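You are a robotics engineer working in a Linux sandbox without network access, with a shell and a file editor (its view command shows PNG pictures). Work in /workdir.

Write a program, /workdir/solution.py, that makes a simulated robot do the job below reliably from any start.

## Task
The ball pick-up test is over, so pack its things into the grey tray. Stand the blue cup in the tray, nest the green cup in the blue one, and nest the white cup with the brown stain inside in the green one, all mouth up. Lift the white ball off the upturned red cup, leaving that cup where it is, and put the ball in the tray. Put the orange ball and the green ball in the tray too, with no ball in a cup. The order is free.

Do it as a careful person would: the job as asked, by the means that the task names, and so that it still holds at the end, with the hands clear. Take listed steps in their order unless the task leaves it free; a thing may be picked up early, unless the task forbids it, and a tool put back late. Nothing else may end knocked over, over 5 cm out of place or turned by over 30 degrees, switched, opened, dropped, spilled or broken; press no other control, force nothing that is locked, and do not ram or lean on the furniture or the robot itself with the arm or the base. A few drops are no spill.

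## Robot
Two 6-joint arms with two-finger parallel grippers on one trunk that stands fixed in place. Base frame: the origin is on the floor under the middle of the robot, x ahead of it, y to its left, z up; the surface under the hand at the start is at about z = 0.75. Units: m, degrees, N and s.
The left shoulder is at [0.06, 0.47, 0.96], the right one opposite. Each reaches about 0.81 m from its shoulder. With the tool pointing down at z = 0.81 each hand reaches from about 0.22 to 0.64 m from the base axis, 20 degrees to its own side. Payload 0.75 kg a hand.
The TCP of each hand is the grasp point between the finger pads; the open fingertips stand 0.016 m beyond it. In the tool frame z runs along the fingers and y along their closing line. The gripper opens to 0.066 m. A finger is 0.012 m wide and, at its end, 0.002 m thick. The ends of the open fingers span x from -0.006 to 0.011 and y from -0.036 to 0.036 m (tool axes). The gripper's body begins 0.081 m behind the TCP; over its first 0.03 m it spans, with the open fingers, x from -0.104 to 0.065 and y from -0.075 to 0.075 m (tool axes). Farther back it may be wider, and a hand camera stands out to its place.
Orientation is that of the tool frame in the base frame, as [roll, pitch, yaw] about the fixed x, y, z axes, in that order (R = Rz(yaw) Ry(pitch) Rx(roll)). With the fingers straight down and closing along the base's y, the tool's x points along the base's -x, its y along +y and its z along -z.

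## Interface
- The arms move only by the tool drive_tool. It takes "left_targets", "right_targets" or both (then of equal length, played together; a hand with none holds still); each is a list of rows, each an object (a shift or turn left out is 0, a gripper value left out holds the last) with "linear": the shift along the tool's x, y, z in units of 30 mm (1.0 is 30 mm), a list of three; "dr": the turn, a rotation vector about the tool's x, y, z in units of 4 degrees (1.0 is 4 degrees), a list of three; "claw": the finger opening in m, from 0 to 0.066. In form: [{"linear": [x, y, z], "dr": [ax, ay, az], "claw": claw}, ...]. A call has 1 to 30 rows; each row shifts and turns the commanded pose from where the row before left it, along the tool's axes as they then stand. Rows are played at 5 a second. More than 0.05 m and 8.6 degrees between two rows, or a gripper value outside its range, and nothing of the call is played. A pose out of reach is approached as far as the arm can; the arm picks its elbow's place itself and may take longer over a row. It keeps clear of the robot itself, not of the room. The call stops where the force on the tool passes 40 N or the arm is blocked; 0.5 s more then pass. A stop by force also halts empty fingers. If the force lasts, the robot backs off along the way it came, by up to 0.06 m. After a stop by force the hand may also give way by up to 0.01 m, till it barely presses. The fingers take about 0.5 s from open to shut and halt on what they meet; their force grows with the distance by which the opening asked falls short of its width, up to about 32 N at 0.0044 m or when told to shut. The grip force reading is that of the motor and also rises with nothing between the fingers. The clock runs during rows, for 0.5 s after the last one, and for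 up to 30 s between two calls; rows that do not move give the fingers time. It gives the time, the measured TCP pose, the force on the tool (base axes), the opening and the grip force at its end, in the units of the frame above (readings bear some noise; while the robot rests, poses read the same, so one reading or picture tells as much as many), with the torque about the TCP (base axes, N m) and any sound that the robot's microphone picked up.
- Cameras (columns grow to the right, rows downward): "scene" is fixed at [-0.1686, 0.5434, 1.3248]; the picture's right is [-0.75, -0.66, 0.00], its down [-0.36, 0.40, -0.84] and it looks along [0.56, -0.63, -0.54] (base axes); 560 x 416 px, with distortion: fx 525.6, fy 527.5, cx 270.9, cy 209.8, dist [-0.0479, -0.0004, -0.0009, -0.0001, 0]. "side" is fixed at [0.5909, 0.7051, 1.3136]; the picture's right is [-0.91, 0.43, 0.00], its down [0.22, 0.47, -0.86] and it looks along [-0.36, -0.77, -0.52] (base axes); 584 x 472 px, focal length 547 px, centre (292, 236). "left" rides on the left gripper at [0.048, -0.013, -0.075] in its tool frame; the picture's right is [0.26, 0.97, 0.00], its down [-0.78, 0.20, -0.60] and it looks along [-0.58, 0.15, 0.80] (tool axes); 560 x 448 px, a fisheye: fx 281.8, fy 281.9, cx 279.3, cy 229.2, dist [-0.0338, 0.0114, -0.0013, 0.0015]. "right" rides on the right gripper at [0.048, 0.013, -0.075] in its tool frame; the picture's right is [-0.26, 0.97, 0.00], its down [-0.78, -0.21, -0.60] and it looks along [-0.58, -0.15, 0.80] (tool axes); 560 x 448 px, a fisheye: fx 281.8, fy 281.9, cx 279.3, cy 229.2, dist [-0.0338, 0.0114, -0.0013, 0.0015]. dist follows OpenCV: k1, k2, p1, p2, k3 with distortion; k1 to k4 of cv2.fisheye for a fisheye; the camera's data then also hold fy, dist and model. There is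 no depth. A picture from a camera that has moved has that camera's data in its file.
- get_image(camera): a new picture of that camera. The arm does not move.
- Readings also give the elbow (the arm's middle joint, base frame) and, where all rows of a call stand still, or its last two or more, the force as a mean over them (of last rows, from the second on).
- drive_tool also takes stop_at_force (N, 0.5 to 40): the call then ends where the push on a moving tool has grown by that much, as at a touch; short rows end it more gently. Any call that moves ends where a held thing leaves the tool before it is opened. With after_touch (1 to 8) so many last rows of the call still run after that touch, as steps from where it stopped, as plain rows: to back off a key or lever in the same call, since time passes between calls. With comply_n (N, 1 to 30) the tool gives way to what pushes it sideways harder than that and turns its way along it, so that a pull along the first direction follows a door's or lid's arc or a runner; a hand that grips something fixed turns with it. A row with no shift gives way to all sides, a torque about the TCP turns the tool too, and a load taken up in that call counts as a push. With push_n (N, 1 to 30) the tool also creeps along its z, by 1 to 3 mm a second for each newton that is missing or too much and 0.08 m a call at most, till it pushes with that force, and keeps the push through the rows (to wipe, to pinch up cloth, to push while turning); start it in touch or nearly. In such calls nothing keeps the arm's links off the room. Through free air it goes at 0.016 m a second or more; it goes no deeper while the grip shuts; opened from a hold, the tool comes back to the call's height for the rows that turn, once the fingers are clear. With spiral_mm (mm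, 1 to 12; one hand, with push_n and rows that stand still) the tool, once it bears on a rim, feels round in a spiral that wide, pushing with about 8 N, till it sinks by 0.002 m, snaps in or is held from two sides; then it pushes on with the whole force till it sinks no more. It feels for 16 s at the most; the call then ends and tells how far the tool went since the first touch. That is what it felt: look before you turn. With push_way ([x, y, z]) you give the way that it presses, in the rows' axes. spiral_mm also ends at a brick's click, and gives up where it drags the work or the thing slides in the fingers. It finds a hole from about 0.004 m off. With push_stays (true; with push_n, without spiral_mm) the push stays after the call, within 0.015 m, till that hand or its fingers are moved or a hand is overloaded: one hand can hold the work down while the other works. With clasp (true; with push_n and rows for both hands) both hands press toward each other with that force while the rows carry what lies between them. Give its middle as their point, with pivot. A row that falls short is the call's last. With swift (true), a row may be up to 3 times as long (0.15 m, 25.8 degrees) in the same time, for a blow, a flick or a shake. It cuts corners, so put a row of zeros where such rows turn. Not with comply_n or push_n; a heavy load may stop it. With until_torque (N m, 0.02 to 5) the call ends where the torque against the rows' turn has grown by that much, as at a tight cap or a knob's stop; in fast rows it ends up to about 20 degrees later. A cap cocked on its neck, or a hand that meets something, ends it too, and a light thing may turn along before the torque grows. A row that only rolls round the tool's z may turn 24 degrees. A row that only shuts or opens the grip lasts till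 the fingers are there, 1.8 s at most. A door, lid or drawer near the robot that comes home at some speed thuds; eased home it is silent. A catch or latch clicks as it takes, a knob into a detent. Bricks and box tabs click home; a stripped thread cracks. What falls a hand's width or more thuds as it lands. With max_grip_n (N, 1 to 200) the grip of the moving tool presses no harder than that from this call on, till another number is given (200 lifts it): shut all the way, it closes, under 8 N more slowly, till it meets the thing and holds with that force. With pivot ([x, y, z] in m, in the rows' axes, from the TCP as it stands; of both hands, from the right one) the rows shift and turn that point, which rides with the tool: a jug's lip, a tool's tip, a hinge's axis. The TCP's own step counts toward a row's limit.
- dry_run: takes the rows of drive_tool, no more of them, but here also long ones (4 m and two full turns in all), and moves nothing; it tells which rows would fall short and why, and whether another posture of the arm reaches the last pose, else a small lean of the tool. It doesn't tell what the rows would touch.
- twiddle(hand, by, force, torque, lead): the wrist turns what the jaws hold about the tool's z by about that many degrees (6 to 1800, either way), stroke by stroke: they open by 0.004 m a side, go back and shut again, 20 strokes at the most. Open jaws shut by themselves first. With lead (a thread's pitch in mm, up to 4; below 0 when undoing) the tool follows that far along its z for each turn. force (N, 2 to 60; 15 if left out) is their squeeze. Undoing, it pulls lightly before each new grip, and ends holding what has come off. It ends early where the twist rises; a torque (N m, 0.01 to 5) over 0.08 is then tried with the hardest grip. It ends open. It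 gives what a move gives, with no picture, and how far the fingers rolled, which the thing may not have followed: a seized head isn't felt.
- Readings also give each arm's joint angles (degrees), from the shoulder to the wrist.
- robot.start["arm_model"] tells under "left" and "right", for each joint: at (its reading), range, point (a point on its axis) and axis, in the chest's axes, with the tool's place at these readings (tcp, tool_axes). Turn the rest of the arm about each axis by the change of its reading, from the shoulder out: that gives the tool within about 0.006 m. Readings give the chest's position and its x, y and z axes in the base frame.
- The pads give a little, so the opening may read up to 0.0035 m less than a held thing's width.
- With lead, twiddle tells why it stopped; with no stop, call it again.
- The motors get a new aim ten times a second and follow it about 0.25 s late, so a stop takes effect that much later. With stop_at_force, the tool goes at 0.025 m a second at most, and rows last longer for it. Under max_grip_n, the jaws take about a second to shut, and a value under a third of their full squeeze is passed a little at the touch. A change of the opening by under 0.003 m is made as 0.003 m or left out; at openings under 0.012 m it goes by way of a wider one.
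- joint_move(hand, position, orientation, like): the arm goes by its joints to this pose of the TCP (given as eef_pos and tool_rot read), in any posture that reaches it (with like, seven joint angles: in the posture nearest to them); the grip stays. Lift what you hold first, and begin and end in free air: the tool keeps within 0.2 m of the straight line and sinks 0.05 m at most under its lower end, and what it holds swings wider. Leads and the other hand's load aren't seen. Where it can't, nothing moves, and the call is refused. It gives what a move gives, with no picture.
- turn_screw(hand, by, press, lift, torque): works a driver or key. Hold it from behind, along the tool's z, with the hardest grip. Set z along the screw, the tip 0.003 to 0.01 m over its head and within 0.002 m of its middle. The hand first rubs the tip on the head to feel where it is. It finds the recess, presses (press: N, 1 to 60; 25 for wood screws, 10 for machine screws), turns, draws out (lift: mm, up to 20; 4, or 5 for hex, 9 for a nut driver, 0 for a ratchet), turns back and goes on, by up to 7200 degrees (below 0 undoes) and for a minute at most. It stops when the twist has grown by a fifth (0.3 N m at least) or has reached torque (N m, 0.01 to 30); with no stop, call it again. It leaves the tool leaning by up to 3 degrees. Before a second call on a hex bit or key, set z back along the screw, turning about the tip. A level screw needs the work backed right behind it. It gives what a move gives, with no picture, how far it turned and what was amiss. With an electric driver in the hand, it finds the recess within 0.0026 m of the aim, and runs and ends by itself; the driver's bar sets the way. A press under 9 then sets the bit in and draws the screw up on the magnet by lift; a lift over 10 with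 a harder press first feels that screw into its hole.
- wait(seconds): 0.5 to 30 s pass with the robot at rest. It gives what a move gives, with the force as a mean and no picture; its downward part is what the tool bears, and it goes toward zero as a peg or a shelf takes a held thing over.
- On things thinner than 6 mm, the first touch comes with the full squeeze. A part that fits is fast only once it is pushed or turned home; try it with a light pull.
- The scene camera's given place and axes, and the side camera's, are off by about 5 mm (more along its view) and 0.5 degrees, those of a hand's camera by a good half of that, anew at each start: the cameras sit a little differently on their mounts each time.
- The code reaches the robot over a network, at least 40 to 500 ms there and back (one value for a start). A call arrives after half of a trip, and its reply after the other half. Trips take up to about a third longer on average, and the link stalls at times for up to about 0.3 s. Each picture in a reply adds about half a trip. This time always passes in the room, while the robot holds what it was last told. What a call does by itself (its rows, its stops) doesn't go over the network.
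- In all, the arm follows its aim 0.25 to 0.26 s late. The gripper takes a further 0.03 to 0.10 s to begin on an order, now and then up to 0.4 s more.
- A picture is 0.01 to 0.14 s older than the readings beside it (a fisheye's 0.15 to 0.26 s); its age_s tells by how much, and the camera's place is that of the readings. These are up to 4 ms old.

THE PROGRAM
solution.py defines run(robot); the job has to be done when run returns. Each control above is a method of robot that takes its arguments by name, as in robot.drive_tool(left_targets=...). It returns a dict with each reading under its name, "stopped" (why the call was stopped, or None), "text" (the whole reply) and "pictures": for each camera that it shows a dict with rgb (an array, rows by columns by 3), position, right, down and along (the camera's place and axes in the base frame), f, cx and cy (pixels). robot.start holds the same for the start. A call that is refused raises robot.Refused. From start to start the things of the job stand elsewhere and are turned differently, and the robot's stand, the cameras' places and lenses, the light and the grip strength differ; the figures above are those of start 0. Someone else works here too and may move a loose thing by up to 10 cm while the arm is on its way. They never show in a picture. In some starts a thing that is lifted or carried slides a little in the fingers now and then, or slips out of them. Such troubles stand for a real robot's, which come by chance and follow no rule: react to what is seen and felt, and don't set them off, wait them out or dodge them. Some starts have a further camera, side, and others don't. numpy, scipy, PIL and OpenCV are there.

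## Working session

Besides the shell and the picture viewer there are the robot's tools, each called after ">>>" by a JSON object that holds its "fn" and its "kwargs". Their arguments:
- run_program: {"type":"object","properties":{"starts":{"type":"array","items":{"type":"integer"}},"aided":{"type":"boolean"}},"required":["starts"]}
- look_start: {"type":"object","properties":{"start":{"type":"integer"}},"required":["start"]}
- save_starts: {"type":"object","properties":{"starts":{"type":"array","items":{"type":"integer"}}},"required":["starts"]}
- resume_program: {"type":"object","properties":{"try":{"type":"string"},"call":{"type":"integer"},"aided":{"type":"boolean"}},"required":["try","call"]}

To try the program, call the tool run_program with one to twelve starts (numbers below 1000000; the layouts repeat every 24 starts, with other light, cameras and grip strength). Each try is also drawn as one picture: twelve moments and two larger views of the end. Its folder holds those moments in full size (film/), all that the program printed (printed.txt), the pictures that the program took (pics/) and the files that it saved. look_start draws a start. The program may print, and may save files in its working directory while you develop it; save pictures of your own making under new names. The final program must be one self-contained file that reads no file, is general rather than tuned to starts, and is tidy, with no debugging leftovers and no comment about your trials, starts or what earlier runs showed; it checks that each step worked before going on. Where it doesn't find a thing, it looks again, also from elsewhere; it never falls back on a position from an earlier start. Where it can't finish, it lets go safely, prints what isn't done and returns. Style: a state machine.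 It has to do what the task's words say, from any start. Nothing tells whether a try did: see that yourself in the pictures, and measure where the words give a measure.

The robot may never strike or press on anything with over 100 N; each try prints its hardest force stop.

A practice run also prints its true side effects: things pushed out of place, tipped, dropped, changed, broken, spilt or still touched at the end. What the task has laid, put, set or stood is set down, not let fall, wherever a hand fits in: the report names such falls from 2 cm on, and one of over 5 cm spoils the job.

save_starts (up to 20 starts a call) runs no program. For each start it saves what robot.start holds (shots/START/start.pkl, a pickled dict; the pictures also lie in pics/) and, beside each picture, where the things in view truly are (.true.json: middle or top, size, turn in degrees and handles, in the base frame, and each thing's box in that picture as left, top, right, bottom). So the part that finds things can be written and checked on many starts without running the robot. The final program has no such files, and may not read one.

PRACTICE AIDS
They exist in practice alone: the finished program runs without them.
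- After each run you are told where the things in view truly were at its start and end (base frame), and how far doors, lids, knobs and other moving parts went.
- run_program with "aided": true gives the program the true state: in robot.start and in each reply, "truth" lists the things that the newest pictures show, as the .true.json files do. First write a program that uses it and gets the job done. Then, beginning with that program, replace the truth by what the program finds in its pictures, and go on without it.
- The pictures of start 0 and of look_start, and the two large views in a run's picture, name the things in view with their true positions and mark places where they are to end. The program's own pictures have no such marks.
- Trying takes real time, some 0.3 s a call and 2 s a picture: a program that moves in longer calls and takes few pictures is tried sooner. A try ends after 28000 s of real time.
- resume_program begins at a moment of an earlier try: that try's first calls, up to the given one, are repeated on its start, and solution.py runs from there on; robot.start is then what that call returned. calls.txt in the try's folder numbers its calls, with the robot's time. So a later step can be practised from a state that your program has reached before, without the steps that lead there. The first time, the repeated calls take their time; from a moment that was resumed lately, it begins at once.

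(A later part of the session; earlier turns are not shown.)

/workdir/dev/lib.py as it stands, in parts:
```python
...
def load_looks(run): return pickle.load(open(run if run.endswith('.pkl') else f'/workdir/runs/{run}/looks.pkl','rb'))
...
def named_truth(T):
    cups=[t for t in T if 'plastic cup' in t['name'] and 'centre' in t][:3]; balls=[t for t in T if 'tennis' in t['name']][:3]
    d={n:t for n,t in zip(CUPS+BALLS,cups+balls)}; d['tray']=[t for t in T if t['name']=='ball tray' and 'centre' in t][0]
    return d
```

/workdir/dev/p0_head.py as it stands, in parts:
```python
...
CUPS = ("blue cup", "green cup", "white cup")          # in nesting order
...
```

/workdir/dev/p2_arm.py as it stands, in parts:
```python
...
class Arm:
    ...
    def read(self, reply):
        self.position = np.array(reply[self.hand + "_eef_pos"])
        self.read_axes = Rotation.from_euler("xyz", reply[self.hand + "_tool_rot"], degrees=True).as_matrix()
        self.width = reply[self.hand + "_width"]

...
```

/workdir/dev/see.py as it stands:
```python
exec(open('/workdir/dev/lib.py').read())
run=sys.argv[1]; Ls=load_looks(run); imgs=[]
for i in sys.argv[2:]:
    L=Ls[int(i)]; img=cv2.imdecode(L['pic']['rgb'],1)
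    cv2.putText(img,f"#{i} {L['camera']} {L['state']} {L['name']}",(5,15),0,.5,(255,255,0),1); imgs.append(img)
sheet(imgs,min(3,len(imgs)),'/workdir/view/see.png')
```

```bash
cd /workdir && export OMP_NUM_THREADS=1 && cat > dev/held.py <<'EOF'
"""True place of the thing in the (read) tool frame, per picture, while it is held."""
exec(open('/workdir/dev/lib.py').read())
import os
for a in sys.argv[1:]:
  for d in sorted(glob.glob('/workdir/runs/'+a)):
    if not os.path.exists(d+'/looks.pkl'): continue
    out=[];last=None
    for i,L in enumerate(load_looks(os.path.basename(d))):
        if not L['truth'] or L['camera'] not in('left','right') or L['hold'] is None: continue
        t=named_truth(L['truth'])[L['name']]; A=L['arms'][L['camera']=='right']
        if L['name']!=last: out.append('\n   %-11s'%L['name']); last=L['name']
        out.append(' #%d w%.1f dz%.1f%s'%(i,A['width']*1e3,(t['centre'][2]+(.0212 if L['name'] in CUPS else 0)-A['position'][2])*1e3,' t%.0f'%t['tilt'] if L['name'] in CUPS else ''))
    print(os.path.basename(d),''.join(out))
EOF
python3 dev/held.py '009*'; awk '/picture #7 /,/picture #13 /' runs/009_start1021/log.txt | cut -c1-190
```

```text
009_start1011 
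   blue cup    #3 w45.4 dz-0.7 t0 #4 w45.4 dz-0.1 t0
   green cup   #9 w44.0 dz3.2 t1 #10 w44.0 dz3.4 t0
   white cup   #19 w45.4 dz2.2 t1 #20 w45.4 dz2.7 t1 #25 w45.2 dz-0.5 t1 #26 w45.2 dz0.2 t0
   white ball  #31 w34.9 dz0.7 #32 w34.9 dz0.0 #33 w34.9 dz0.4
   orange ball #38 w32.5 dz3.3 #39 w32.5 dz3.3
   green ball  #44 w34.7 dz-1.2 #45 w34.7 dz-0.6
009_start1013 
   blue cup    #3 w44.4 dz1.3 t6 #4 w44.4 dz1.7 t5
   green cup   #9 w45.5 dz0.8 t1 #10 w45.5 dz0.3 t1
   white cup   #15 w45.4 dz1.6 t2 #16 w45.4 dz1.8 t2
   white ball  #21 w32.9 dz1.8 #22 w32.9 dz1.7
   orange ball #27 w34.0 dz-4.6 #28 w34.0 dz-3.6
   green ball  #33 w34.6 dz-5.5 #34 w34.6 dz-4.5
009_start1015 
   blue cup    #3 w46.2 dz-0.6 t1 #4 w46.2 dz-1.6 t0
   green cup   #9 w45.6 dz0.4 t0 #10 w45.6 dz0.9 t1
   white cup   #15 w46.2 dz0.1 t1 #16 w46.2 dz-0.4 t1
   white ball  #21 w34.9 dz0.5 #22 w34.9 dz0.2
   orange ball #27 w34.9 dz-2.1 #28 w34.9 dz0.1
   green ball  #33 w34.4 dz-2.8 #34 w34.4 dz-3.0
009_start1018 
   blue cup    #3 w46.4 dz-2.2 t1 #4 w46.4 dz-2.9 t2
   green cup   #9 w45.6 dz-3.6 t2 #10 w45.6 dz-4.0 t2
   white cup   #15 w46.2 dz-2.0 t0 #16 w46.2 dz-3.0 t0
   white ball  #21 w33.3 dz2.2 #22 w33.3 dz1.3
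   orange ball #27 w32.6 dz4.5 #28 w32.6 dz4.6
   green ball  #33 w33.0 dz2.5 #34 w33.0 dz2.4
009_start1019 
   blue cup    #3 w45.3 dz-0.2 t1 #4 w45.3 dz-0.1 t1
   green cup   #9 w46.2 dz-2.4 t2 #10 w46.2 dz-1.9 t1
   white cup   #15 w46.2 dz-0.7 t2 #16 w46.2 dz-1.2 t2
   white ball  #21 w32.5 dz-1.6 #22 w32.5 dz0.2 #23 w32.5 dz0.1
   orange ball #28 w32.5 dz1.2 #29 w32.5 dz0.6
   green ball  #37 w34.1 dz-2.3 #38 w34.1 dz-1.7
009_start1021 
   blue cup    #3 w45.4 dz4.7 t0 #4 w45.4 dz4.0 t0 #5 w45.4 dz5.1 t1
   green cup   #10 w44.3 dz6.1 t7 #11 w44.3 dz5.9 t8
   white cup   #16 w46.1 dz2.4 t1 #17 w46.1 dz2.5 t1
   white ball  #22 w33.0 dz8.2 #23 w33.0 dz8.3
   orange ball #28 w32.8 dz4.3 #29 w32.8 dz3.6 #30 w32.8 dz4.3 #31 w32.8 dz4.4
   green ball  #36 w32.2 dz2.4 #37 w32.1 dz4.5 #38 w32.0 dz7.7 #39 w32.0 dz7.9 #40 w32.0 dz7.3
  57.3 c30    picture #7 left
  57.3 c30      seen green cup [336.5 451.7 794.1] s1.00/1.00 tilt1.0 off[2.5 0.7 0.9]
  57.3 c30  GRIP green cup left  (0.339 0.452 0.797 y-4 l5) 
  60.7 c31    move left (0.339 0.452 0.852 y-4 l5) err [1.7 0.0 -2.0] ways +++- w66.0 F7
  62.1 c32    move left (0.339 0.452 0.827 y-4 l5) err [-0.9 0.1 0.9] ways +++- w66.0 F7
  62.1 c33    picture #8 left
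  62.1 c33      near green cup [334.4 450.4 794.7] s0.69/0.69 tilt2.0 off[0.4 -0.6 1.5] moved[-2.1 -1.4 0.6] tool[6.6 -1.5 33.1]
  64.5 c34    move left (0.337 0.450 0.798 y-4 l5) err [0.7 0.0 0.0] ways -++- w66.0 F6
  64.5 c35    picture #9 left
  64.5 c35      near green cup [333.9 448.5 796.3] s0.64/0.64 tilt3.8 off[-0.1 -2.5 3.1] moved[-0.5 -1.8 1.6] tool[3.9 -1.9 1.4]
  67.8 c36    shut w45.8 5.7
  69.7 c37    move left (0.337 0.448 0.830 y-4 l5) err [0.8 0.8 0.2] ways ---+ w45.8 F11
  69.7 c37  CARRY green cup left  (0.337 0.448 0.800 y-4 l5) 
  78.0 c39    move left (0.367 0.008 0.862 y-56 l5) err [2.4 4.9 -4.2] ways -+-+ w44.3 F22
  78.0 c40    picture #10 left
  78.0 c40      near green cup [370.2 11.8 856.5] s0.86/0.86 tilt4.5 off[5.2 -2.2 -7.7] moved[2.6 -4.4 0.1] tool[-1.2 -0.3 1.7]
  78.0 c40      seen tray [318.3 29.8 744.4] s0.97/0.35 tilt2.3 off[4.3 0.8 -5.6]
  78.0 c40      seen blue cup [364.1 10.3 794.2] s1.00/0.53 tilt1.9 off[3.1 -1.7 -3.0]
  78.0 c40  SET_DOWN green cup left  (0.364 0.012 0.812 y-57 l5) 
  81.2 c41    move left (0.364 0.012 0.848 y-57 l5) err [0.3 -2.0 3.3] ways --+- w44.3 F23
  82.3 c42    move left (0.364 0.012 0.848 y-57 l5) err [-1.6 0.7 -3.6] ways --+- w44.3 F26
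  83.6 c43    move left (0.364 0.012 0.848 y-57 l5) err [-0.4 -2.0 0.5] ways ---+ w44.3 F8
  83.6 c44    picture #11 left
  83.6 c44      near green cup [363.9 8.8 846.5] s0.79/0.79 tilt5.1 off[4.9 -1.2 -7.7] moved[0.3 0.5 -0.3] tool[-1.0 0.2 1.9]
  83.6 c44      near green cup [363.4 10.5 794.7] s1.00/0.50 tilt1.8 off[2.4 -1.5 -2.5] moved[-0.7 0.2 0.5] tool[5.7 0.8 53.3]
  85.2 c45    move left (0.363 0.011 0.851 y-57 l5) err [-0.2 -0.2 -0.9] ways ---+ w44.3 F8
  87.5 c46    move left (0.363 0.011 0.815 y-57 l5) err [-0.5 2.3 -0.1] ways -++- w44.2 F7
  88.8 c47  CHECK green cup left  (0.363 0.011 0.815 y-57 l5) 
  91.0 c48    move left (0.363 0.011 0.875 y-57 l5) err [0.8 -3.3 2.9] ways ---+ w66.0 F8
  93.5 c50    move left (0.363 0.011 0.900 y-57 l5) err [-1.6 0.2 -0.9] ways ---+ w66.0 F8
  95.2 c51    move left (0.336 0.052 0.914 y-57 l5) err [-1.6 0.8 -1.1] ways --+- w66.0 F21
  95.2 c52    picture #12 left
  95.2 c52      seen tray [318.5 30.4 743.0] s1.00/0.66 tilt0.8 off[4.5 1.4 -7.0]
  95.2 c52      seen blue cup [358.8 13.2 800.5] s1.00/1.00 tilt1.4 off[2.8 -0.8 3.3]
  95.2 c52  CHOOSE green cup left  (0.363 0.011 0.815 y-57 l5) ['blue cup', 'green cup']
  95.2 c52  APPROACH white cup left  (0.236 0.177 0.791 y16 l0) 
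 100.1 c53    move left (0.185 0.163 0.900 y16 l0) err [2.2 2.0 0.7] ways --+- w66.0 F15
 101.6 c54    move left (0.185 0.163 0.873 y16 l0) err [0.4 0.5 2.6] ways +++- w66.0 F7
 101.6 c55    picture #13 left
```

```bash
cd /workdir && awk '/picture #35 /,/picture #41 /' runs/009_start1021/log.txt | cut -c1-175
```

```text
 256.6 c134   picture #35 right
 256.6 c134     near green ball [285.4 -159.1 770.0] s1.00/1.00 off[3.4 -7.1 0.0] moved[0.3 1.0 0.3] tool[0.5 0.9 3.1]
 258.3 c135   move right (0.287 -0.157 0.773 y54 l0) err [0.8 2.1 -0.8] ways ++-- w65.7 F14
 261.9 c136   shut w34.8 4.5
 263.9 c137   move right (0.287 -0.157 0.803 y54 l0) err [-2.2 0.2 -2.4] ways +-++ w34.8 F13
 263.9 c137 CARRY green ball right  (0.287 -0.157 0.773 y54 l0) 
 270.2 c138   move right (0.274 0.062 0.836 y98 l20) err [0.4 -2.9 0.8] ways ++-+ w32.2 F21
 270.2 c139   picture #36 right
 270.2 c139     near green ball [273.5 52.4 836.6] s0.71/0.40 off[3.5 -5.6 -2.4] moved[-1.0 -3.0 3.8] tool[6.5 1.4 -2.4]
 270.2 c139     seen white cup [360.7 7.9 809.6] s0.97/0.49 tilt2.1 off[4.7 -7.1 -0.6]
 270.2 c139     seen orange ball [269.6 12.4 773.0] s1.00/0.57 off[3.6 -8.6 -1.0]
 270.2 c139     seen white ball [311.2 24.7 772.8] s0.98/0.98 off[3.2 -8.3 -1.2]
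 273.7 c140   move right (0.278 0.030 0.917 y98 l20) err [-0.5 0.5 1.9] ways --++ w32.1 F22
 273.7 c141   picture #37 right
 273.7 c141     near green ball [277.1 24.4 919.9] s0.79/0.43 off[3.1 -5.6 -3.1] moved[0.1 1.2 1.5] tool[4.9 1.1 -3.4]
 273.7 c141     seen tray [317.1 18.1 747.5] s0.97/0.36 tilt1.0 off[3.1 -10.9 -2.5]
 273.7 c141     seen white cup [360.1 6.2 808.4] s1.00/1.00 tilt1.2 off[4.1 -8.8 -1.8]
 273.7 c141     seen orange ball [269.1 10.9 771.1] s1.00/0.77 off[3.1 -10.1 -2.9]
 273.7 c141     seen white ball [310.8 22.9 771.8] s1.00/1.00 off[2.8 -10.1 -2.2]
 280.0 c142   move right (0.293 0.065 0.829 y81 l5) err [0.5 0.7 -1.4] ways ++-+ w32.0 F32
 280.0 c142 SET_DOWN green ball right  (0.293 0.065 0.771 y81 l5) 
 281.7 c143   move right (0.293 0.065 0.807 y81 l5) err [0.3 -0.4 0.2] ways +++- w32.0 F9
 281.7 c144   picture #38 right
 281.7 c144     near green ball [291.5 59.9 812.5] s0.87/0.43 off[5.5 -7.1 -2.5] moved[-0.1 0.6 2.3] tool[4.2 1.3 -5.6]
 281.7 c144 CARRY green ball right  (0.293 0.065 0.771 y81 l5) 
 284.6 c145   move right (0.293 0.064 0.827 y81 l5) err [-0.6 0.9 0.3] ways +-+- w32.0 F23
 284.6 c146   picture #39 right
 284.6 c146     near green ball [291.0 60.5 832.7] s0.87/0.45 off[5.0 -6.5 -2.3] moved[0.2 -0.1 0.4] tool[4.2 1.1 -6.0]
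 284.6 c146     seen tray [318.3 18.3 750.0] s1.00/0.16 tilt0.7 off[4.3 -10.7 0.0]
 284.6 c146     seen white cup [360.8 6.4 810.9] s0.98/0.85 tilt2.0 off[4.8 -8.6 0.7]
 284.6 c146     seen orange ball [270.3 11.8 773.7] s1.00/0.62 off[4.3 -9.2 -0.3]
 284.6 c146     seen white ball [312.0 23.7 773.7] s1.00/1.00 off[4.0 -9.3 -0.3]
 284.6 c146   tilt [-1.5 -2.7  0. ]
 284.6 c146     seen tray [319.6 19.4 750.3] s1.00/0.16 tilt0.7 off[5.6 -9.6 0.3]
 284.6 c146     seen white cup [361.5 6.9 810.0] s0.98/0.85 tilt0.3 off[5.5 -8.1 -0.2]
 284.6 c146     seen orange ball [271.1 13.1 772.1] s1.00/0.62 off[5.1 -7.9 -1.9]
 284.6 c146     seen white ball [312.8 24.9 773.1] s1.00/1.00 off[4.8 -8.1 -0.9]
 284.6 c146 SET_DOWN green ball right  (0.296 0.066 0.769 y81 l10) 
 288.5 c147   move right (0.296 0.066 0.805 y81 l10) err [1.6 -0.8 0.9] ways --+- w32.0 F31
 288.5 c148   picture #40 right
 288.5 c148     near green ball [295.5 60.5 810.6] s0.90/0.45 off[4.5 -6.5 -2.4] moved[-0.0 0.3 -0.3] tool[4.0 1.2 -5.7]
 291.3 c149   move right (0.296 0.066 0.781 y81 l10) err [-1.1 -1.9 -4.0] ways +++- w32.0 F7
 292.6 c150   move right (0.296 0.066 0.781 y81 l10) err [-0.2 2.2 3.9] ways +--+ w32.0 F17
 293.8 c151   move right (0.296 0.066 0.781 y81 l10) err [3.0 0.8 1.9] ways -+-+ w32.0 F6
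 295.5 c152 CHECK green ball right  (0.296 0.066 0.769 y81 l10) 
 297.6 c153   move right (0.296 0.066 0.829 y81 l10) err [-1.3 -1.0 -3.2] ways +--+ w50.1 F9
 301.4 c155   move right (0.296 0.066 0.854 y81 l10) err [-1.7 0.6 -0.5] ways +--+ w66.0 F8
 303.1 c156   move right (0.286 0.012 0.874 y81 l10) err [-0.7 -1.2 -2.3] ways --+- w66.0 F25
 303.1 c157   picture #41 right
```

>>> {"fn": "run_program", "kwargs": {"starts": [1022,1024,1027,1028,1030,1029]}}

```text
start 1022: the program ran to its end; ended at 304 s after 149 calls; force stops 0; side effects: none; picture: runs/010_start1022/film.png
truly, at the start (base frame, m): small plastic cup middle [0.408, 0.194, 0.772], turned -55.0 degrees; ball tray top [0.387, -0.008, 0.754], turned 74.0 degrees; small plastic cup middle [0.25, 0.384, 0.772], turned -82.0 degrees; stained plastic cup middle [0.256, 0.1, 0.772], turned 123.0 degrees; table tennis ball middle [0.587, 0.07, 0.816], turned -90.0 degrees; table tennis ball middle [0.556, -0.159, 0.77], turned 159.0 degrees; table tennis ball middle [0.403, -0.312, 0.77], turned -176.0 degrees; ball tray middle [0.387, -0.008, 0.764], turned 74.0 degrees; small plastic cup middle [0.587, 0.07, 0.774], turned -90.0 degrees; barrel power plug middle [0.52, 0.297, 0.761], turned -124.0 degrees; yellow link wire middle [0.581, 0.156, 0.755]; taped wire joint middle [0.541, 0.246, 0.755], turned -104.0 degrees; barrel power jack middle [0.546, 0.279, 0.76], turned -124.0 degrees; white return wire middle [0.589, 0.177, 0.754]; three-wire connector middle [0.649, 0.102, 0.753], turned -18.0 degrees; red spare wire middle [0.58, 0.284, 0.759]
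truly, at the end (base frame, m): small plastic cup middle [0.416, 0.032, 0.776], turned -21.0 degrees; ball tray top [0.387, -0.008, 0.754], turned 74.0 degrees; small plastic cup middle [0.416, 0.032, 0.783], turned -154.0 degrees; stained plastic cup middle [0.416, 0.032, 0.789], turned -167.0 degrees; table tennis ball middle [0.371, -0.003, 0.774], turned -49.0 degrees; table tennis ball middle [0.365, -0.052, 0.774], turned 150.0 degrees; table tennis ball middle [0.408, -0.046, 0.774], turned 93.0 degrees; ball tray middle [0.387, -0.008, 0.764], turned 74.0 degrees; bench scale tare button middle [0.474, -0.515, 0.769], slid to -0.0 (shut 0.0, open 0.002); battery tester slider middle [0.508, -0.691, 0.779], slid to -0.0 (shut 0.0, open 0.012); cleaning cloth middle [0.3, -0.668, 0.753], its own corners [[0.192, -0.577, 0.756], [0.207, -0.775, 0.754], [0.406, -0.759, 0.753], [0.391, -0.56, 0.753]], 100% lying open; motor power cord middle [0.513, 0.492, 0.758]; battery tester middle [0.53, -0.66, 0.767], turned -90.0 degrees; bench scale middle [0.56, -0.46, 0.759], turned -90.0 degrees; battery middle [0.655, -0.621, 0.757], turned 84.0 degrees; battery middle [0.655, -0.666, 0.757], turned 89.0 degrees
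truly, parts that move: bench scale tare button slides from 0 (shut) to 2 (open) mm: -0 at the start, -0 to -0 on the way, -0 at the end; battery tester slider slides from 0 (shut) to 12 (open) mm: -0 at the start, -0 to -0 on the way, -0 at the end; motor shaft turns from 0 (shut) to 360 (open) degrees: -0 at the start, -0 to -0 on the way, -0 at the end; tool box clasp turns from 0 (shut) to 80 (open) degrees: 0 at the start, 0 to 0 on the way, 0 at the end; tool box handle turns from 0 (shut) to 90 (open) degrees: -0 at the start, -0 to -0 on the way, -0 at the end; tool box lid turns from 0 (shut) to 100 (open) degrees: -0 at the start, -0 to -0 on the way, -0 at the end; bench power switch turns from -10 (shut) to 10 (open) degrees: 10 at the start, 10 to 10 on the way, 10 at the end
Everything is packed.
t 304.1 real 512 cpu 44 pics 42 {'blue cup': 1, 'green cup': 1, 'white cup': 3, 'white ball': 1, 'orange ball': 1, 'green ball': 1}

start 1024: the program ran to its end; ended at 299 s after 146 calls; force stops 0; side effects: none; picture: runs/010_start1024/film.png
truly, at the start (base frame, m): small plastic cup middle [0.334, 0.154, 0.772], turned 168.0 degrees; ball tray top [0.39, 0.02, 0.754], turned -90.0 degrees; small plastic cup middle [0.281, 0.376, 0.772], turned 36.0 degrees; stained plastic cup middle [0.252, 0.213, 0.772], turned -8.0 degrees; table tennis ball middle [0.537, 0.07, 0.816], turned -90.0 degrees; table tennis ball middle [0.408, -0.104, 0.77], turned 76.0 degrees; table tennis ball middle [0.317, -0.12, 0.77], turned 81.0 degrees; ball tray middle [0.39, 0.02, 0.764], turned -90.0 degrees; barrel power plug middle [0.47, 0.297, 0.761], turned -124.0 degrees; barrel power jack middle [0.496, 0.279, 0.76], turned -124.0 degrees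; taped wire joint middle [0.491, 0.246, 0.755], turned -104.0 degrees; red spare wire middle [0.53, 0.284, 0.759]; orange extension wire middle [0.534, 0.283, 0.76]; brown extension wire middle [0.535, 0.281, 0.76]; white return wire middle [0.539, 0.177, 0.754]; wire coupler middle [0.594, 0.298, 0.753], turned -173.0 degrees
truly, at the end (base frame, m): small plastic cup middle [0.369, 0.071, 0.776], turned 137.0 degrees; ball tray top [0.39, 0.02, 0.754], turned -90.0 degrees; small plastic cup middle [0.369, 0.071, 0.783], turned 5.0 degrees; stained plastic cup middle [0.369, 0.071, 0.789], turned -40.0 degrees; table tennis ball middle [0.415, 0.039, 0.774], turned -60.0 degrees; table tennis ball middle [0.397, -0.032, 0.774], turned 52.0 degrees; table tennis ball middle [0.371, 0.012, 0.774], turned 99.0 degrees; ball tray middle [0.39, 0.02, 0.764], turned -90.0 degrees; bench scale tare button middle [0.424, -0.515, 0.769], slid to -0.0 (shut 0.0, open 0.002); battery tester slider middle [0.458, -0.691, 0.779], slid to -0.0 (shut 0.0, open 0.012); battery tester middle [0.48, -0.66, 0.767], turned -90.0 degrees; motor power cord middle [0.463, 0.492, 0.758]; bench power switch middle [0.475, 0.7, 0.781], turned to 10.0 degrees (shut -10.0, open 10.0); motor power adapter middle [0.547, 0.694, 0.799], turned -90.0 degrees; bench scale middle [0.51, -0.46, 0.759], turned -90.0 degrees; cleaning cloth middle [0.25, -0.668, 0.753], its own corners [[0.142, -0.577, 0.756], [0.157, -0.775, 0.754], [0.356, -0.759, 0.753], [0.341, -0.56, 0.753]], 100% lying open
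truly, parts that move: bench scale tare button slides from 0 (shut) to 2 (open) mm: -0 at the start, -0 to -0 on the way, -0 at the end; battery tester slider slides from 0 (shut) to 12 (open) mm: -0 at the start, -0 to -0 on the way, -0 at the end; motor shaft turns from 0 (shut) to 360 (open) degrees: -0 at the start, -0 to -0 on the way, -0 at the end; bench power switch turns from -10 (shut) to 10 (open) degrees: 10 at the start, 10 to 10 on the way, 10 at the end; tool box clasp turns from 0 (shut) to 80 (open) degrees: 0 at the start, 0 to 0 on the way, 0 at the end
Everything is packed.
t 298.5 real 508 cpu 39 pics 37 {'blue cup': 1, 'green cup': 1, 'white cup': 1, 'white ball': 1, 'orange ball': 1, 'green ball': 1}

start 1027: the program ran to its end; ended at 313 s after 174 calls; force stops 0; side effects: none; picture: runs/010_start1027/film.png
truly, at the start (base frame, m): small plastic cup middle [0.401, 0.053, 0.772], turned 166.0 degrees; ball tray top [0.358, -0.112, 0.754], turned -52.0 degrees; small plastic cup middle [0.249, 0.283, 0.772], turned 147.0 degrees; stained plastic cup middle [0.276, 0.094, 0.772], turned 21.0 degrees; table tennis ball middle [0.587, -0.03, 0.816], turned -90.0 degrees; table tennis ball middle [0.678, -0.223, 0.77], turned -44.0 degrees; table tennis ball middle [0.331, -0.337, 0.77], turned 9.0 degrees; ball tray middle [0.358, -0.112, 0.764], turned -52.0 degrees; barrel power plug middle [0.52, 0.197, 0.761], turned -124.0 degrees; taped wire joint middle [0.541, 0.146, 0.755], turned -104.0 degrees; barrel power jack middle [0.546, 0.179, 0.76], turned -124.0 degrees; red spare wire middle [0.58, 0.184, 0.759]; orange extension wire middle [0.584, 0.183, 0.76]; brown extension wire middle [0.585, 0.181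, 0.76]; yellow link wire middle [0.581, 0.056, 0.755]; white return wire middle [0.589, 0.077, 0.754]
truly, at the end (base frame, m): small plastic cup middle [0.311, -0.087, 0.776], turned 119.0 degrees; ball tray top [0.358, -0.112, 0.754], turned -52.0 degrees; small plastic cup middle [0.311, -0.087, 0.783], turned 119.0 degrees; stained plastic cup middle [0.311, -0.087, 0.789], turned 24.0 degrees; table tennis ball middle [0.371, -0.085, 0.774], turned -77.0 degrees; table tennis ball middle [0.399, -0.143, 0.774], turned 36.0 degrees; table tennis ball middle [0.361, -0.155, 0.774], turned 14.0 degrees; ball tray middle [0.358, -0.112, 0.764], turned -52.0 degrees; bench scale tare button middle [0.474, -0.615, 0.769], slid to -0.0 (shut 0.0, open 0.002); bench power switch middle [0.525, 0.6, 0.781], turned to 10.0 degrees (shut -10.0, open 10.0); motor power adapter middle [0.597, 0.594, 0.799], turned -90.0 degrees; bench scale middle [0.56, -0.56, 0.759], turned -90.0 degrees; motor power cord middle [0.513, 0.392, 0.758]; cleaning cloth middle [0.3, -0.768, 0.753], its own corners [[0.192, -0.677, 0.756], [0.207, -0.875, 0.754], [0.406, -0.859, 0.753], [0.391, -0.66, 0.753]], 100% lying open; battery tester slider middle [0.508, -0.791, 0.779], slid to -0.0 (shut 0.0, open 0.012); battery tester middle [0.53, -0.76, 0.767], turned -90.0 degrees
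truly, parts that move: bench scale tare button slides from 0 (shut) to 2 (open) mm: -0 at the start, -0 to -0 on the way, -0 at the end; battery tester slider slides from 0 (shut) to 12 (open) mm: -0 at the start, -0 to -0 on the way, -0 at the end; bench power switch turns from -10 (shut) to 10 (open) degrees: 10 at the start, 10 to 10 on the way, 10 at the end; tool box clasp turns from 0 (shut) to 80 (open) degrees: 0 at the start, 0 to 0 on the way, 0 at the end; tool box handle turns from 0 (shut) to 90 (open) degrees: -0 at the start, -0 to -0 on the way, -0 at the end; tool box lid turns from 0 (shut) to 100 (open) degrees: -0 at the start, -0 to -0 on the way, -0 at the end
Everything is packed.
t 313.3 real 574 cpu 46 pics 47 {'blue cup': 1, 'green cup': 2, 'white cup': 1, 'white ball': 1, 'orange ball': 1, 'green ball': 1}

start 1028: the program ran to its end; ended at 338 s after 153 calls; force stops 0; side effects: none; picture: runs/010_start1028/film.png
truly, at the start (base frame, m): small plastic cup middle [0.356, 0.246, 0.772], turned 93.0 degrees; ball tray top [0.34, -0.058, 0.754], turned -152.0 degrees; small plastic cup middle [0.357, 0.38, 0.772], turned -126.0 degrees; stained plastic cup middle [0.269, 0.121, 0.772], turned 75.0 degrees; table tennis ball middle [0.587, 0.07, 0.816], turned -90.0 degrees; table tennis ball middle [0.489, -0.015, 0.77], turned 49.0 degrees; table tennis ball middle [0.385, -0.272, 0.77], turned 128.0 degrees; ball tray middle [0.34, -0.058, 0.764], turned -152.0 degrees; small plastic cup middle [0.587, 0.07, 0.774], turned -90.0 degrees; barrel power plug middle [0.52, 0.297, 0.761], turned -124.0 degrees; barrel power jack middle [0.546, 0.279, 0.76], turned -124.0 degrees; taped wire joint middle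 [0.541, 0.246, 0.755], turned -104.0 degrees; red spare wire middle [0.58, 0.284, 0.759]; orange extension wire middle [0.584, 0.283, 0.76]; brown extension wire middle [0.585, 0.281, 0.76]; yellow link wire middle [0.581, 0.156, 0.755]
truly, at the end (base frame, m): small plastic cup middle [0.285, -0.059, 0.776], turned 33.0 degrees; ball tray top [0.34, -0.058, 0.754], turned -152.0 degrees; small plastic cup middle [0.285, -0.059, 0.783], turned -176.0 degrees; stained plastic cup middle [0.285, -0.059, 0.789], turned 21.0 degrees; table tennis ball middle [0.358, -0.029, 0.774], turned -114.0 degrees; table tennis ball middle [0.338, -0.08, 0.774], turned 149.0 degrees; table tennis ball middle [0.391, -0.051, 0.774], turned 13.0 degrees; ball tray middle [0.34, -0.058, 0.764], turned -152.0 degrees; bench scale tare button middle [0.474, -0.515, 0.769], slid to -0.0 (shut 0.0, open 0.002); battery tester slider middle [0.508, -0.691, 0.779], slid to -0.0 (shut 0.0, open 0.012); cleaning cloth middle [0.3, -0.668, 0.753], its own corners [[0.192, -0.577, 0.756], [0.207, -0.775, 0.754], [0.406, -0.759, 0.753], [0.391, -0.56, 0.753]], 100% lying open; bench power switch middle [0.525, 0.7, 0.781], turned to 10.0 degrees (shut -10.0, open 10.0); motor power cord middle [0.513, 0.492, 0.758]; battery tester middle [0.53, -0.66, 0.767], turned -90.0 degrees; bench scale middle [0.56, -0.46, 0.759], turned -90.0 degrees; battery middle [0.655, -0.621, 0.757], turned 84.0 degrees
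truly, parts that move: bench scale tare button slides from 0 (shut) to 2 (open) mm: -0 at the start, -0 to -0 on the way, -0 at the end; battery tester slider slides from 0 (shut) to 12 (open) mm: -0 at the start, -0 to -0 on the way, -0 at the end; motor shaft turns from 0 (shut) to 360 (open) degrees: -0 at the start, -0 to -0 on the way, -0 at the end; bench power switch turns from -10 (shut) to 10 (open) degrees: 10 at the start, 10 to 10 on the way, 10 at the end; tool box clasp turns from 0 (shut) to 80 (open) degrees: 0 at the start, 0 to 0 on the way, 0 at the end
Everything is packed.
t 337.8 real 557 cpu 45 pics 40 {'blue cup': 1, 'green cup': 1, 'white cup': 1, 'white ball': 1, 'orange ball': 1, 'green ball': 1}

start 1030: the program ran to its end; ended at 350 s after 180 calls; force stops 0; side effects: none; picture: runs/010_start1030/film.png
truly, at the start (base frame, m): small plastic cup middle [0.342, 0.052, 0.772], turned 104.0 degrees; ball tray top [0.277, -0.141, 0.754], turned -99.0 degrees; small plastic cup middle [0.219, 0.287, 0.772], turned 54.0 degrees; stained plastic cup middle [0.245, 0.154, 0.772], turned -87.0 degrees; table tennis ball middle [0.537, -0.03, 0.816], turned -90.0 degrees; table tennis ball middle [0.594, -0.189, 0.77], turned -162.0 degrees; table tennis ball middle [0.357, -0.363, 0.77], turned 99.0 degrees; ball tray middle [0.277, -0.141, 0.764], turned -99.0 degrees; barrel power plug middle [0.47, 0.197, 0.761], turned -124.0 degrees; taped wire joint middle [0.491, 0.146, 0.755], turned -104.0 degrees; barrel power jack middle [0.496, 0.179, 0.76], turned -124.0 degrees; small plastic cup middle [0.537, -0.03, 0.774], turned -90.0 degrees; yellow link wire middle [0.531, 0.056, 0.755]; red spare wire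 middle [0.53, 0.184, 0.759]; white return wire middle [0.539, 0.077, 0.754]; stepper motor middle [0.598, 0.105, 0.762], turned -70.0 degrees
truly, at the end (base frame, m): small plastic cup middle [0.268, -0.077, 0.776], turned 102.0 degrees; ball tray top [0.277, -0.141, 0.754], turned -99.0 degrees; small plastic cup middle [0.268, -0.077, 0.783], turned 4.0 degrees; stained plastic cup middle [0.268, -0.077, 0.789], turned -155.0 degrees; table tennis ball middle [0.306, -0.119, 0.774], turned -143.0 degrees; table tennis ball middle [0.27, -0.185, 0.774], turned -106.0 degrees; table tennis ball middle [0.269, -0.136, 0.774], turned 137.0 degrees; ball tray middle [0.277, -0.141, 0.764], turned -99.0 degrees; bench power switch middle [0.475, 0.6, 0.781], turned to 10.0 degrees (shut -10.0, open 10.0); bench scale tare button middle [0.424, -0.615, 0.769], slid to -0.0 (shut 0.0, open 0.002); motor power adapter middle [0.547, 0.594, 0.799], turned -90.0 degrees; bench scale middle [0.51, -0.56, 0.759], turned -90.0 degrees; motor power cord middle [0.463, 0.392, 0.758]; computer power adapter middle [0.643, 0.594, 0.799], turned -90.0 degrees; battery tester slider middle [0.458, -0.791, 0.779], slid to -0.0 (shut 0.0, open 0.012); battery tester middle [0.48, -0.76, 0.767], turned -90.0 degrees
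truly, parts that move: bench scale tare button slides from 0 (shut) to 2 (open) mm: -0 at the start, -0 to -0 on the way, -0 at the end; battery tester slider slides from 0 (shut) to 12 (open) mm: -0 at the start, -0 to -0 on the way, -0 at the end; bench power switch turns from -10 (shut) to 10 (open) degrees: 10 at the start, 10 to 10 on the way, 10 at the end; motor shaft turns from 0 (shut) to 360 (open) degrees: -0 at the start, -0 to -0 on the way, -0 at the end; tool box clasp turns from 0 (shut) to 80 (open) degrees: 0 at the start, 0 to 0 on the way, 0 at the end; tool box handle turns from 0 (shut) to 90 (open) degrees: -0 at the start, -0 to -0 on the way, -0 at the end; tool box lid turns from 0 (shut) to 100 (open) degrees: -0 at the start, -0 to -0 on the way, -0 at the end
Everything is packed.
t 350.4 real 635 cpu 53 pics 49 {'blue cup': 1, 'green cup': 3, 'white cup': 1, 'white ball': 1, 'orange ball': 1, 'green ball': 1}

start 1029: the program ran to its end; ended at 332 s after 168 calls; force stops 0; side effects: none; picture: runs/010_start1029/film.png
truly, at the start (base frame, m): small plastic cup middle [0.376, 0.234, 0.772], turned -11.0 degrees; ball tray top [0.396, 0.073, 0.754], turned -81.0 degrees; small plastic cup middle [0.32, 0.367, 0.772], turned 140.0 degrees; stained plastic cup middle [0.283, 0.096, 0.772], turned 84.0 degrees; table tennis ball middle [0.537, 0.07, 0.816], turned -90.0 degrees; table tennis ball middle [0.361, -0.115, 0.77], turned 85.0 degrees; table tennis ball middle [0.288, -0.209, 0.77], turned 175.0 degrees; ball tray middle [0.396, 0.073, 0.764], turned -81.0 degrees; barrel power plug middle [0.47, 0.297, 0.761], turned -124.0 degrees; barrel power jack middle [0.496, 0.279, 0.76], turned -124.0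 degrees; taped wire joint middle [0.491, 0.246, 0.755], turned -104.0 degrees; small plastic cup middle [0.537, 0.07, 0.774], turned -90.0 degrees; red spare wire middle [0.53, 0.284, 0.759]; orange extension wire middle [0.534, 0.283, 0.76]; brown extension wire middle [0.535, 0.281, 0.76]; motor power cord middle [0.463, 0.492, 0.758]
truly, at the end (base frame, m): small plastic cup middle [0.385, 0.138, 0.776], turned -26.0 degrees; ball tray top [0.396, 0.077, 0.754], turned -81.0 degrees; small plastic cup middle [0.385, 0.138, 0.783], turned 123.0 degrees; stained plastic cup middle [0.386, 0.138, 0.789], turned 86.0 degrees; table tennis ball middle [0.383, 0.039, 0.774], turned -58.0 degrees; table tennis ball middle [0.4, 0.092, 0.774], turned 82.0 degrees; table tennis ball middle [0.43, 0.042, 0.774], turned -110.0 degrees; ball tray middle [0.396, 0.077, 0.764], turned -81.0 degrees; bench scale tare button middle [0.424, -0.515, 0.769], slid to -0.0 (shut 0.0, open 0.002); battery tester slider middle [0.458, -0.691, 0.779], slid to -0.0 (shut 0.0, open 0.012); motor power cord middle [0.463, 0.492, 0.758]; battery tester middle [0.48, -0.66, 0.767], turned -90.0 degrees; bench scale middle [0.51, -0.46, 0.759], turned -90.0 degrees; cleaning cloth middle [0.25, -0.668, 0.753], its own corners [[0.142, -0.577, 0.756], [0.157, -0.775, 0.754], [0.356, -0.759, 0.753], [0.341, -0.56, 0.753]], 100% lying open; battery middle [0.605, -0.621, 0.757], turned 84.0 degrees; battery middle [0.605, -0.666, 0.757], turned 89.0 degrees
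truly, parts that move: bench scale tare button slides from 0 (shut) to 2 (open) mm: -0 at the start, -0 to -0 on the way, -0 at the end; battery tester slider slides from 0 (shut) to 12 (open) mm: -0 at the start, -0 to -0 on the way, -0 at the end; motor shaft turns from 0 (shut) to 360 (open) degrees: -0 at the start, -0 to -0 on the way, -0 at the end; bench power switch turns from -10 (shut) to 10 (open) degrees: 10 at the start, 10 to 10 on the way, 10 at the end; tool box clasp turns from 0 (shut) to 80 (open) degrees: 0 at the start, 0 to 0 on the way, 0 at the end
Everything is packed.
t 332.1 real 578 cpu 50 pics 44 {'blue cup': 1, 'green cup': 1, 'white cup': 1, 'white ball': 1, 'orange ball': 1, 'green ball': 3}
```

```bash
cd /workdir && export OMP_NUM_THREADS=1 && python3 dev/audit.py '010*'
```

```text
010_start1022 Fmax 30  Bc/l:agcsk Gc/l:agcsk Wc/l:a<SEARCH c48> Wc/l:agcsk Wb/l:agcsk Ob/r:agcsk Gb/r:agcscskif
010_start1024 Fmax 29  Bc/l:agcsk Gc/l:agcsk Wc/l:agcsk Wb/l:agcsk Ob/r:agcsk Gb/r:agcskif
010_start1027 Fmax 29  Bc/l:agcsk Gc/l:agcsk Gc/r:agcsk Wc/r:agcsk Wb/r:agcsk Ob/r:agcsk Gb/r:agcskif
010_start1028 Fmax 29  Bc/l:agcsk Gc/l:agcsk Wc/l:agcsk Wb/l:agcsk Ob/r:agcsk Gb/r:agcskif
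010_start1029 Fmax 32  Bc/l:agcsk Gc/l:agcsk Wc/l:agcsk Wb/l:agcsk Ob/r:agcsk Gb/l:a Gb/r*:agcsk Gb/l:agcskif
010_start1030 Fmax 30  Bc/l:agcsk Gc/l*:agcsk<SEARCH c49> Gc/r:agcsk Wc/l:agcsk Wb/r:agcsk Ob/r:agcsk Gb/r:agcskif
```

```bash
cd /workdir && export OMP_NUM_THREADS=1 && awk '/APPROACH white cup/{f=1} f{print} /GRIP white cup/{exit}' runs/010_start1022/log.txt | cut -c1-150; echo; awk '/SET_DOWN green cup/{f=1} f{print} /GRIP green cup right/{exit}' runs/010_start1030/log.txt | cut -c1-150; echo;  awk '/GRIP green cup left/{f=1} f{print} /SET_DOWN green cup/{exit}' runs/010_start1027/log.txt | cut -c1-150
```

```text
  90.6 c45  APPROACH white cup left  (0.556 0.080 0.787 y-8 l25) 
  95.2 c46    move left (0.505 0.087 0.900 y-8 l20) err [-0.3 -0.1 -2.0] ways ++-+ w66.0 F25
  96.9 c47    move left (0.505 0.087 0.868 y-8 l20) err [-0.9 1.0 1.4] ways +++- w66.0 F8
  96.9 c48    picture #12 left
  96.9 c48      seen white ball [588.3 76.7 815.0] s1.00/1.00
  96.9 c48  CHOOSE white cup left  (0.556 0.080 0.787 y-8 l25) ['blue cup', 'green cup']
  96.9 c48  SEARCH white cup left  (0.556 0.080 0.787 y-8 l25) 
  99.8 c49    move left (0.504 0.088 0.900 y-8 l20) err [0.6 0.1 -2.2] ways +--+ w66.0 F9
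 104.0 c50    move left (0.390 0.570 1.030 y17 l0) err [-1.2 0.3 -0.1] ways ++-+ w66.0 F16
 104.0 c51    picture #13 side
 104.0 c51      seen tray [388.8 -9.3 750.0] s0.98/0.78 tilt0.0
 104.0 c51      seen green cup [418.1 27.9 804.2] s1.00/1.00 tilt0.0
 104.0 c51      seen white cup [257.0 95.9 793.7] s1.00/1.00 tilt0.0 unnamed
 104.0 c51      seen green ball [405.8 -312.9 772.0] s1.00/1.00
 104.0 c51      seen orange ball [558.5 -159.5 772.0] s1.00/1.00
 104.0 c51      seen white ball [588.9 67.1 816.0] s1.00/1.00
 104.0 c52    picture #14 scene
 104.0 c52      seen tray [384.9 -15.6 750.0] s1.00/0.86 tilt0.0
 104.0 c52      seen green cup [414.8 25.0 804.2] s1.00/1.00 tilt0.0
 104.0 c52      seen white cup [252.9 93.0 793.7] s1.00/1.00 tilt0.0 unnamed
 104.0 c52      seen green ball [401.5 -321.1 772.0] s1.00/1.00
 104.0 c52      seen orange ball [555.2 -165.1 772.0] s1.00/1.00
 104.0 c52      seen white ball [586.4 64.9 816.0] s1.00/1.00
 104.0 c52  CHOOSE white cup left  (0.556 0.080 0.787 y-8 l25) ['blue cup', 'green cup']
 104.0 c52  APPROACH white cup left  (0.252 0.091 0.797 y-123 l10) 
 116.4 c54    move left (0.280 0.135 0.900 y-123 l10) err [0.1 -1.7 5.2] ways -+-+ w66.0 F15
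 117.8 c55    move left (0.280 0.135 0.879 y-123 l10) err [1.0 0.4 1.4] ways +++- w66.0 F7
 117.8 c56    picture #15 left
 117.8 c56      seen tray [388.5 -8.5 750.0] s0.96/0.34 tilt3.9
 117.8 c56      seen white cup [257.4 100.7 791.5] s1.00/1.00 tilt0.3
 117.8 c56  GRIP white cup left  (0.256 0.098 0.795 y-122 l5) 

  80.6 c40  SET_DOWN green cup left relay (0.280 0.019 0.802 y-64 l-5) 
  82.2 c41    move left (0.280 0.019 0.838 y-64 l-5) err [0.6 -0.1 0.7] ways +++- w45.6 F6
  82.2 c42    picture #11 left
  82.2 c42      near green cup [279.9 20.4 832.6] s0.92/0.92 tilt2.2 moved[-0.7 0.4 2.2] tool[0.9 -0.5 6.5]
  84.7 c43    move left (0.281 0.019 0.802 y-64 l-5) err [-0.1 0.5 -1.2] ways +++- w45.6 F6
  86.4 c44  CHECK green cup left relay (0.281 0.019 0.800 y-64 l-5) 
  88.4 c45    move left (0.281 0.019 0.860 y-64 l-5) err [0.0 0.5 -2.2] ways +--+ w65.7 F8
  90.6 c47    move left (0.281 0.019 0.885 y-64 l-5) err [-1.4 0.7 0.5] ways +--+ w65.7 F8
  92.3 c48    move left (0.258 0.065 0.894 y-64 l-5) err [0.3 -1.8 -1.4] ways +-+- w65.7 F20
  92.3 c49    picture #12 left
  92.3 c49      seen tray [269.2 -146.5 749.2] s1.00/0.41 tilt1.4
  92.3 c49      seen white cup [245.0 151.0 793.1] s1.00/0.83 tilt0.8
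  92.3 c49      seen blue cup [260.8 -90.6 793.8] s1.00/0.49 tilt1.1
  92.3 c49  CHOOSE green cup left relay (0.281 0.019 0.800 y-64 l-5) ['blue cup']
  92.3 c49  SEARCH green cup left relay (0.281 0.019 0.800 y-64 l-5) 
  97.8 c50    move left (0.390 0.570 1.030 y17 l0) err [-4.1 2.8 -5.3] ways ++-+ w65.7 F14
  97.8 c51    picture #13 side
  97.8 c51      seen tray [271.8 -134.5 750.0] s0.74/0.57 tilt0.0
  97.8 c51      seen white cup [245.1 157.7 793.7] s1.00/1.00 tilt0.0
  97.8 c51      seen blue cup [264.2 -80.1 797.7] s1.00/1.00 tilt0.0
  97.8 c51      seen green cup [277.4 28.0 793.7] s1.00/1.00 tilt0.0
  97.8 c51      seen green ball [357.1 -356.2 772.0] s1.00/1.00
  97.8 c51      seen orange ball [592.9 -183.6 772.0] s1.00/1.00
  97.8 c51      seen white ball [536.2 -26.2 816.0] s1.00/1.00
  97.8 c52    picture #14 scene
  97.8 c52      seen tray [273.3 -136.1 750.0] s0.79/0.60 tilt0.0
  97.8 c52      seen green cup [278.9 24.5 793.7] s1.00/1.00 tilt0.0
  97.8 c52      seen blue cup [265.6 -83.7 797.7] s1.00/1.00 tilt0.0
  97.8 c52      seen white cup [247.8 153.4 793.7] s1.00/1.00 tilt0.0 unnamed
  97.8 c52      seen green ball [356.4 -362.1 772.0] s1.00/1.00
  97.8 c52      seen orange ball [592.6 -190.7 772.0] s1.00/1.00
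  97.8 c52      seen white ball [536.8 -31.7 816.0] s1.00/1.00
  97.8 c52  CHOOSE green cup left relay (0.281 0.019 0.800 y-64 l-5) ['blue cup']
  97.8 c52  APPROACH green cup right  (0.280 0.027 0.797 y66 l0) 
 107.0 c53    move right (0.259 -0.021 0.900 y66 l0) err [3.6 0.5 1.2] ways ++-+ w66.0 F21
 108.6 c54    move right (0.259 -0.021 0.879 y66 l0) err [-0.4 0.6 3.4] ways -++- w66.0 F8
 108.6 c55    picture #15 right
 108.6 c55      seen tray [276.0 -133.5 747.3] s0.98/0.53 tilt1.7
 108.6 c55      seen blue cup [263.0 -77.6 797.5] s1.00/1.00 tilt1.4
 108.6 c55      seen green cup [279.0 30.9 793.3] s1.00/1.00 tilt1.9
 108.6 c55  GRIP green cup right  (0.281 0.033 0.796 y51 l0) 

  48.0 c25  GRIP green cup left  (0.247 0.273 0.799 y-17 l10) 
  50.7 c26    move left (0.247 0.273 0.854 y-17 l10) err [0.0 -1.4 -0.4] ways +++- w66.0 F8
  52.1 c27    move left (0.247 0.273 0.829 y-17 l10) err [-1.9 0.4 1.9] ways +++- w66.0 F7
  52.1 c28    picture #7 left
  52.1 c28      near green cup [243.3 272.9 796.0] s1.00/1.00 tilt1.4 moved[-1.1 -0.5 0.9] tool[7.2 -0.5 33.8]
  54.2 c29    move left (0.246 0.272 0.799 y-17 l10) err [0.9 -1.1 -2.0] ways -++- w66.0 F9
  54.2 c30    picture #8 left
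  54.2 c30      near green cup [242.4 272.2 795.5] s0.85/0.85 tilt2.1 moved[-1.0 -0.7 -0.5] tool[4.6 -0.2 1.2]
  56.8 c31    shut w44.8 6.1
  58.5 c32    move left (0.245 0.271 0.829 y-17 l10) err [0.5 -0.9 1.4] ways ---+ w44.8 F12
  58.5 c32  CARRY green cup left  (0.245 0.271 0.799 y-17 l10) 
  66.3 c34    move left (0.309 -0.096 0.869 y-66 l10) err [2.4 1.1 -2.3] ways -+-+ w44.8 F28
  66.3 c35    picture #9 left
  66.3 c35      near green cup [309.7 -92.4 864.6] s0.92/0.92 tilt1.4 moved[-0.5 -1.0 -0.1] tool[3.9 -0.8 1.5]
  66.3 c35      seen tray [354.0 -123.3 751.7] s0.92/0.44 tilt1.6
  66.3 c35      seen blue cup [304.2 -97.8 802.0] s1.00/0.51 tilt1.6
  66.3 c35      seen white ball [579.9 -31.6 819.0] s0.98/0.73
  70.4 c36    move left (0.263 -0.002 0.868 y-37 l10) err [-2.4 0.9 0.7] ways --+- w44.8 F20
  70.4 c36  SET_DOWN green cup left relay (0.263 -0.002 0.796 y-37 l10) 
```

```bash
cd /workdir && export OMP_NUM_THREADS=1 && grep -n "white cup" runs/010_start1022/log.txt | head -8 | cut -c1-150; head -22 runs/010_start1022/log.txt | cut -c1-130; python3 dev/see.py 010_start1030 11 12
```

```text
6:   0.0 c0       seen white cup [257.0 95.9 793.7] s1.00/1.00 tilt0.0 unnamed
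13:   0.0 c0       seen white cup [252.8 92.9 793.7] s1.00/1.00 tilt0.0 unnamed
55:  48.7 c23      seen white cup [554.2 80.2 783.2] s0.85/0.40 tilt6.1 unnamed
96:  90.6 c45  APPROACH white cup left  (0.556 0.080 0.787 y-8 l25) 
101:  96.9 c48  CHOOSE white cup left  (0.556 0.080 0.787 y-8 l25) ['blue cup', 'green cup']
102:  96.9 c48  SEARCH white cup left  (0.556 0.080 0.787 y-8 l25) 
108: 104.0 c51      seen white cup [257.0 95.9 793.7] s1.00/1.00 tilt0.0 unnamed
115: 104.0 c52      seen white cup [252.9 93.0 793.7] s1.00/1.00 tilt0.0 unnamed
   0.0 c0   shifts [('[1.7 -2.4 2.7]', np.float64(0.98)), ('[5.4 -3.8 -4.7]', np.float64(0.9))]
   0.0 c0   BEGIN None left   
   0.0 c0       seen tray [388.2 -12.2 750.0] s1.00/1.00 tilt0.0
   0.0 c0       seen green cup [250.8 380.6 793.7] s1.00/1.00 tilt0.0
   0.0 c0       seen blue cup [409.0 190.6 793.7] s1.00/1.00 tilt0.0
   0.0 c0       seen white cup [257.0 95.9 793.7] s1.00/1.00 tilt0.0 unnamed
   0.0 c0       seen green ball [405.7 -312.7 772.0] s1.00/1.00
   0.0 c0       seen orange ball [558.5 -159.5 772.0] s1.00/1.00
   0.0 c0       seen white ball [588.9 67.1 816.0] s1.00/1.00
   0.0 c0       seen tray [384.8 -16.0 750.0] s1.00/1.00 tilt0.0
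   0.0 c0       seen green cup [246.7 379.8 793.7] s1.00/1.00 tilt0.0
   0.0 c0       seen blue cup [405.7 189.0 793.7] s1.00/1.00 tilt0.0
   0.0 c0       seen white cup [252.8 92.9 793.7] s1.00/1.00 tilt0.0 unnamed
   0.0 c0       seen green ball [401.5 -321.1 772.0] s1.00/1.00
   0.0 c0       seen orange ball [555.2 -165.1 772.0] s1.00/1.00
   0.0 c0       seen white ball [586.5 64.8 816.0] s1.00/1.00
   0.0 c0   CHOOSE None left   []
   9.3 c1     move right (0.390 -0.570 1.030 y-17 l0) err [0.2 -0.8 -4.6] ways -+-+ w66.0 F15
   9.3 c1   APPROACH blue cup left  (0.405 0.187 0.797 y-99 l10) 
  14.6 c2     move left (0.414 0.238 0.900 y-99 l10) err [-0.2 1.1 -0.9] ways ++-- w66.0 F15
  16.3 c3     move left (0.414 0.238 0.879 y-99 l10) err [0.9 -0.2 1.8] ways -++- w66.0 F7
  16.3 c4     picture #0 left
```

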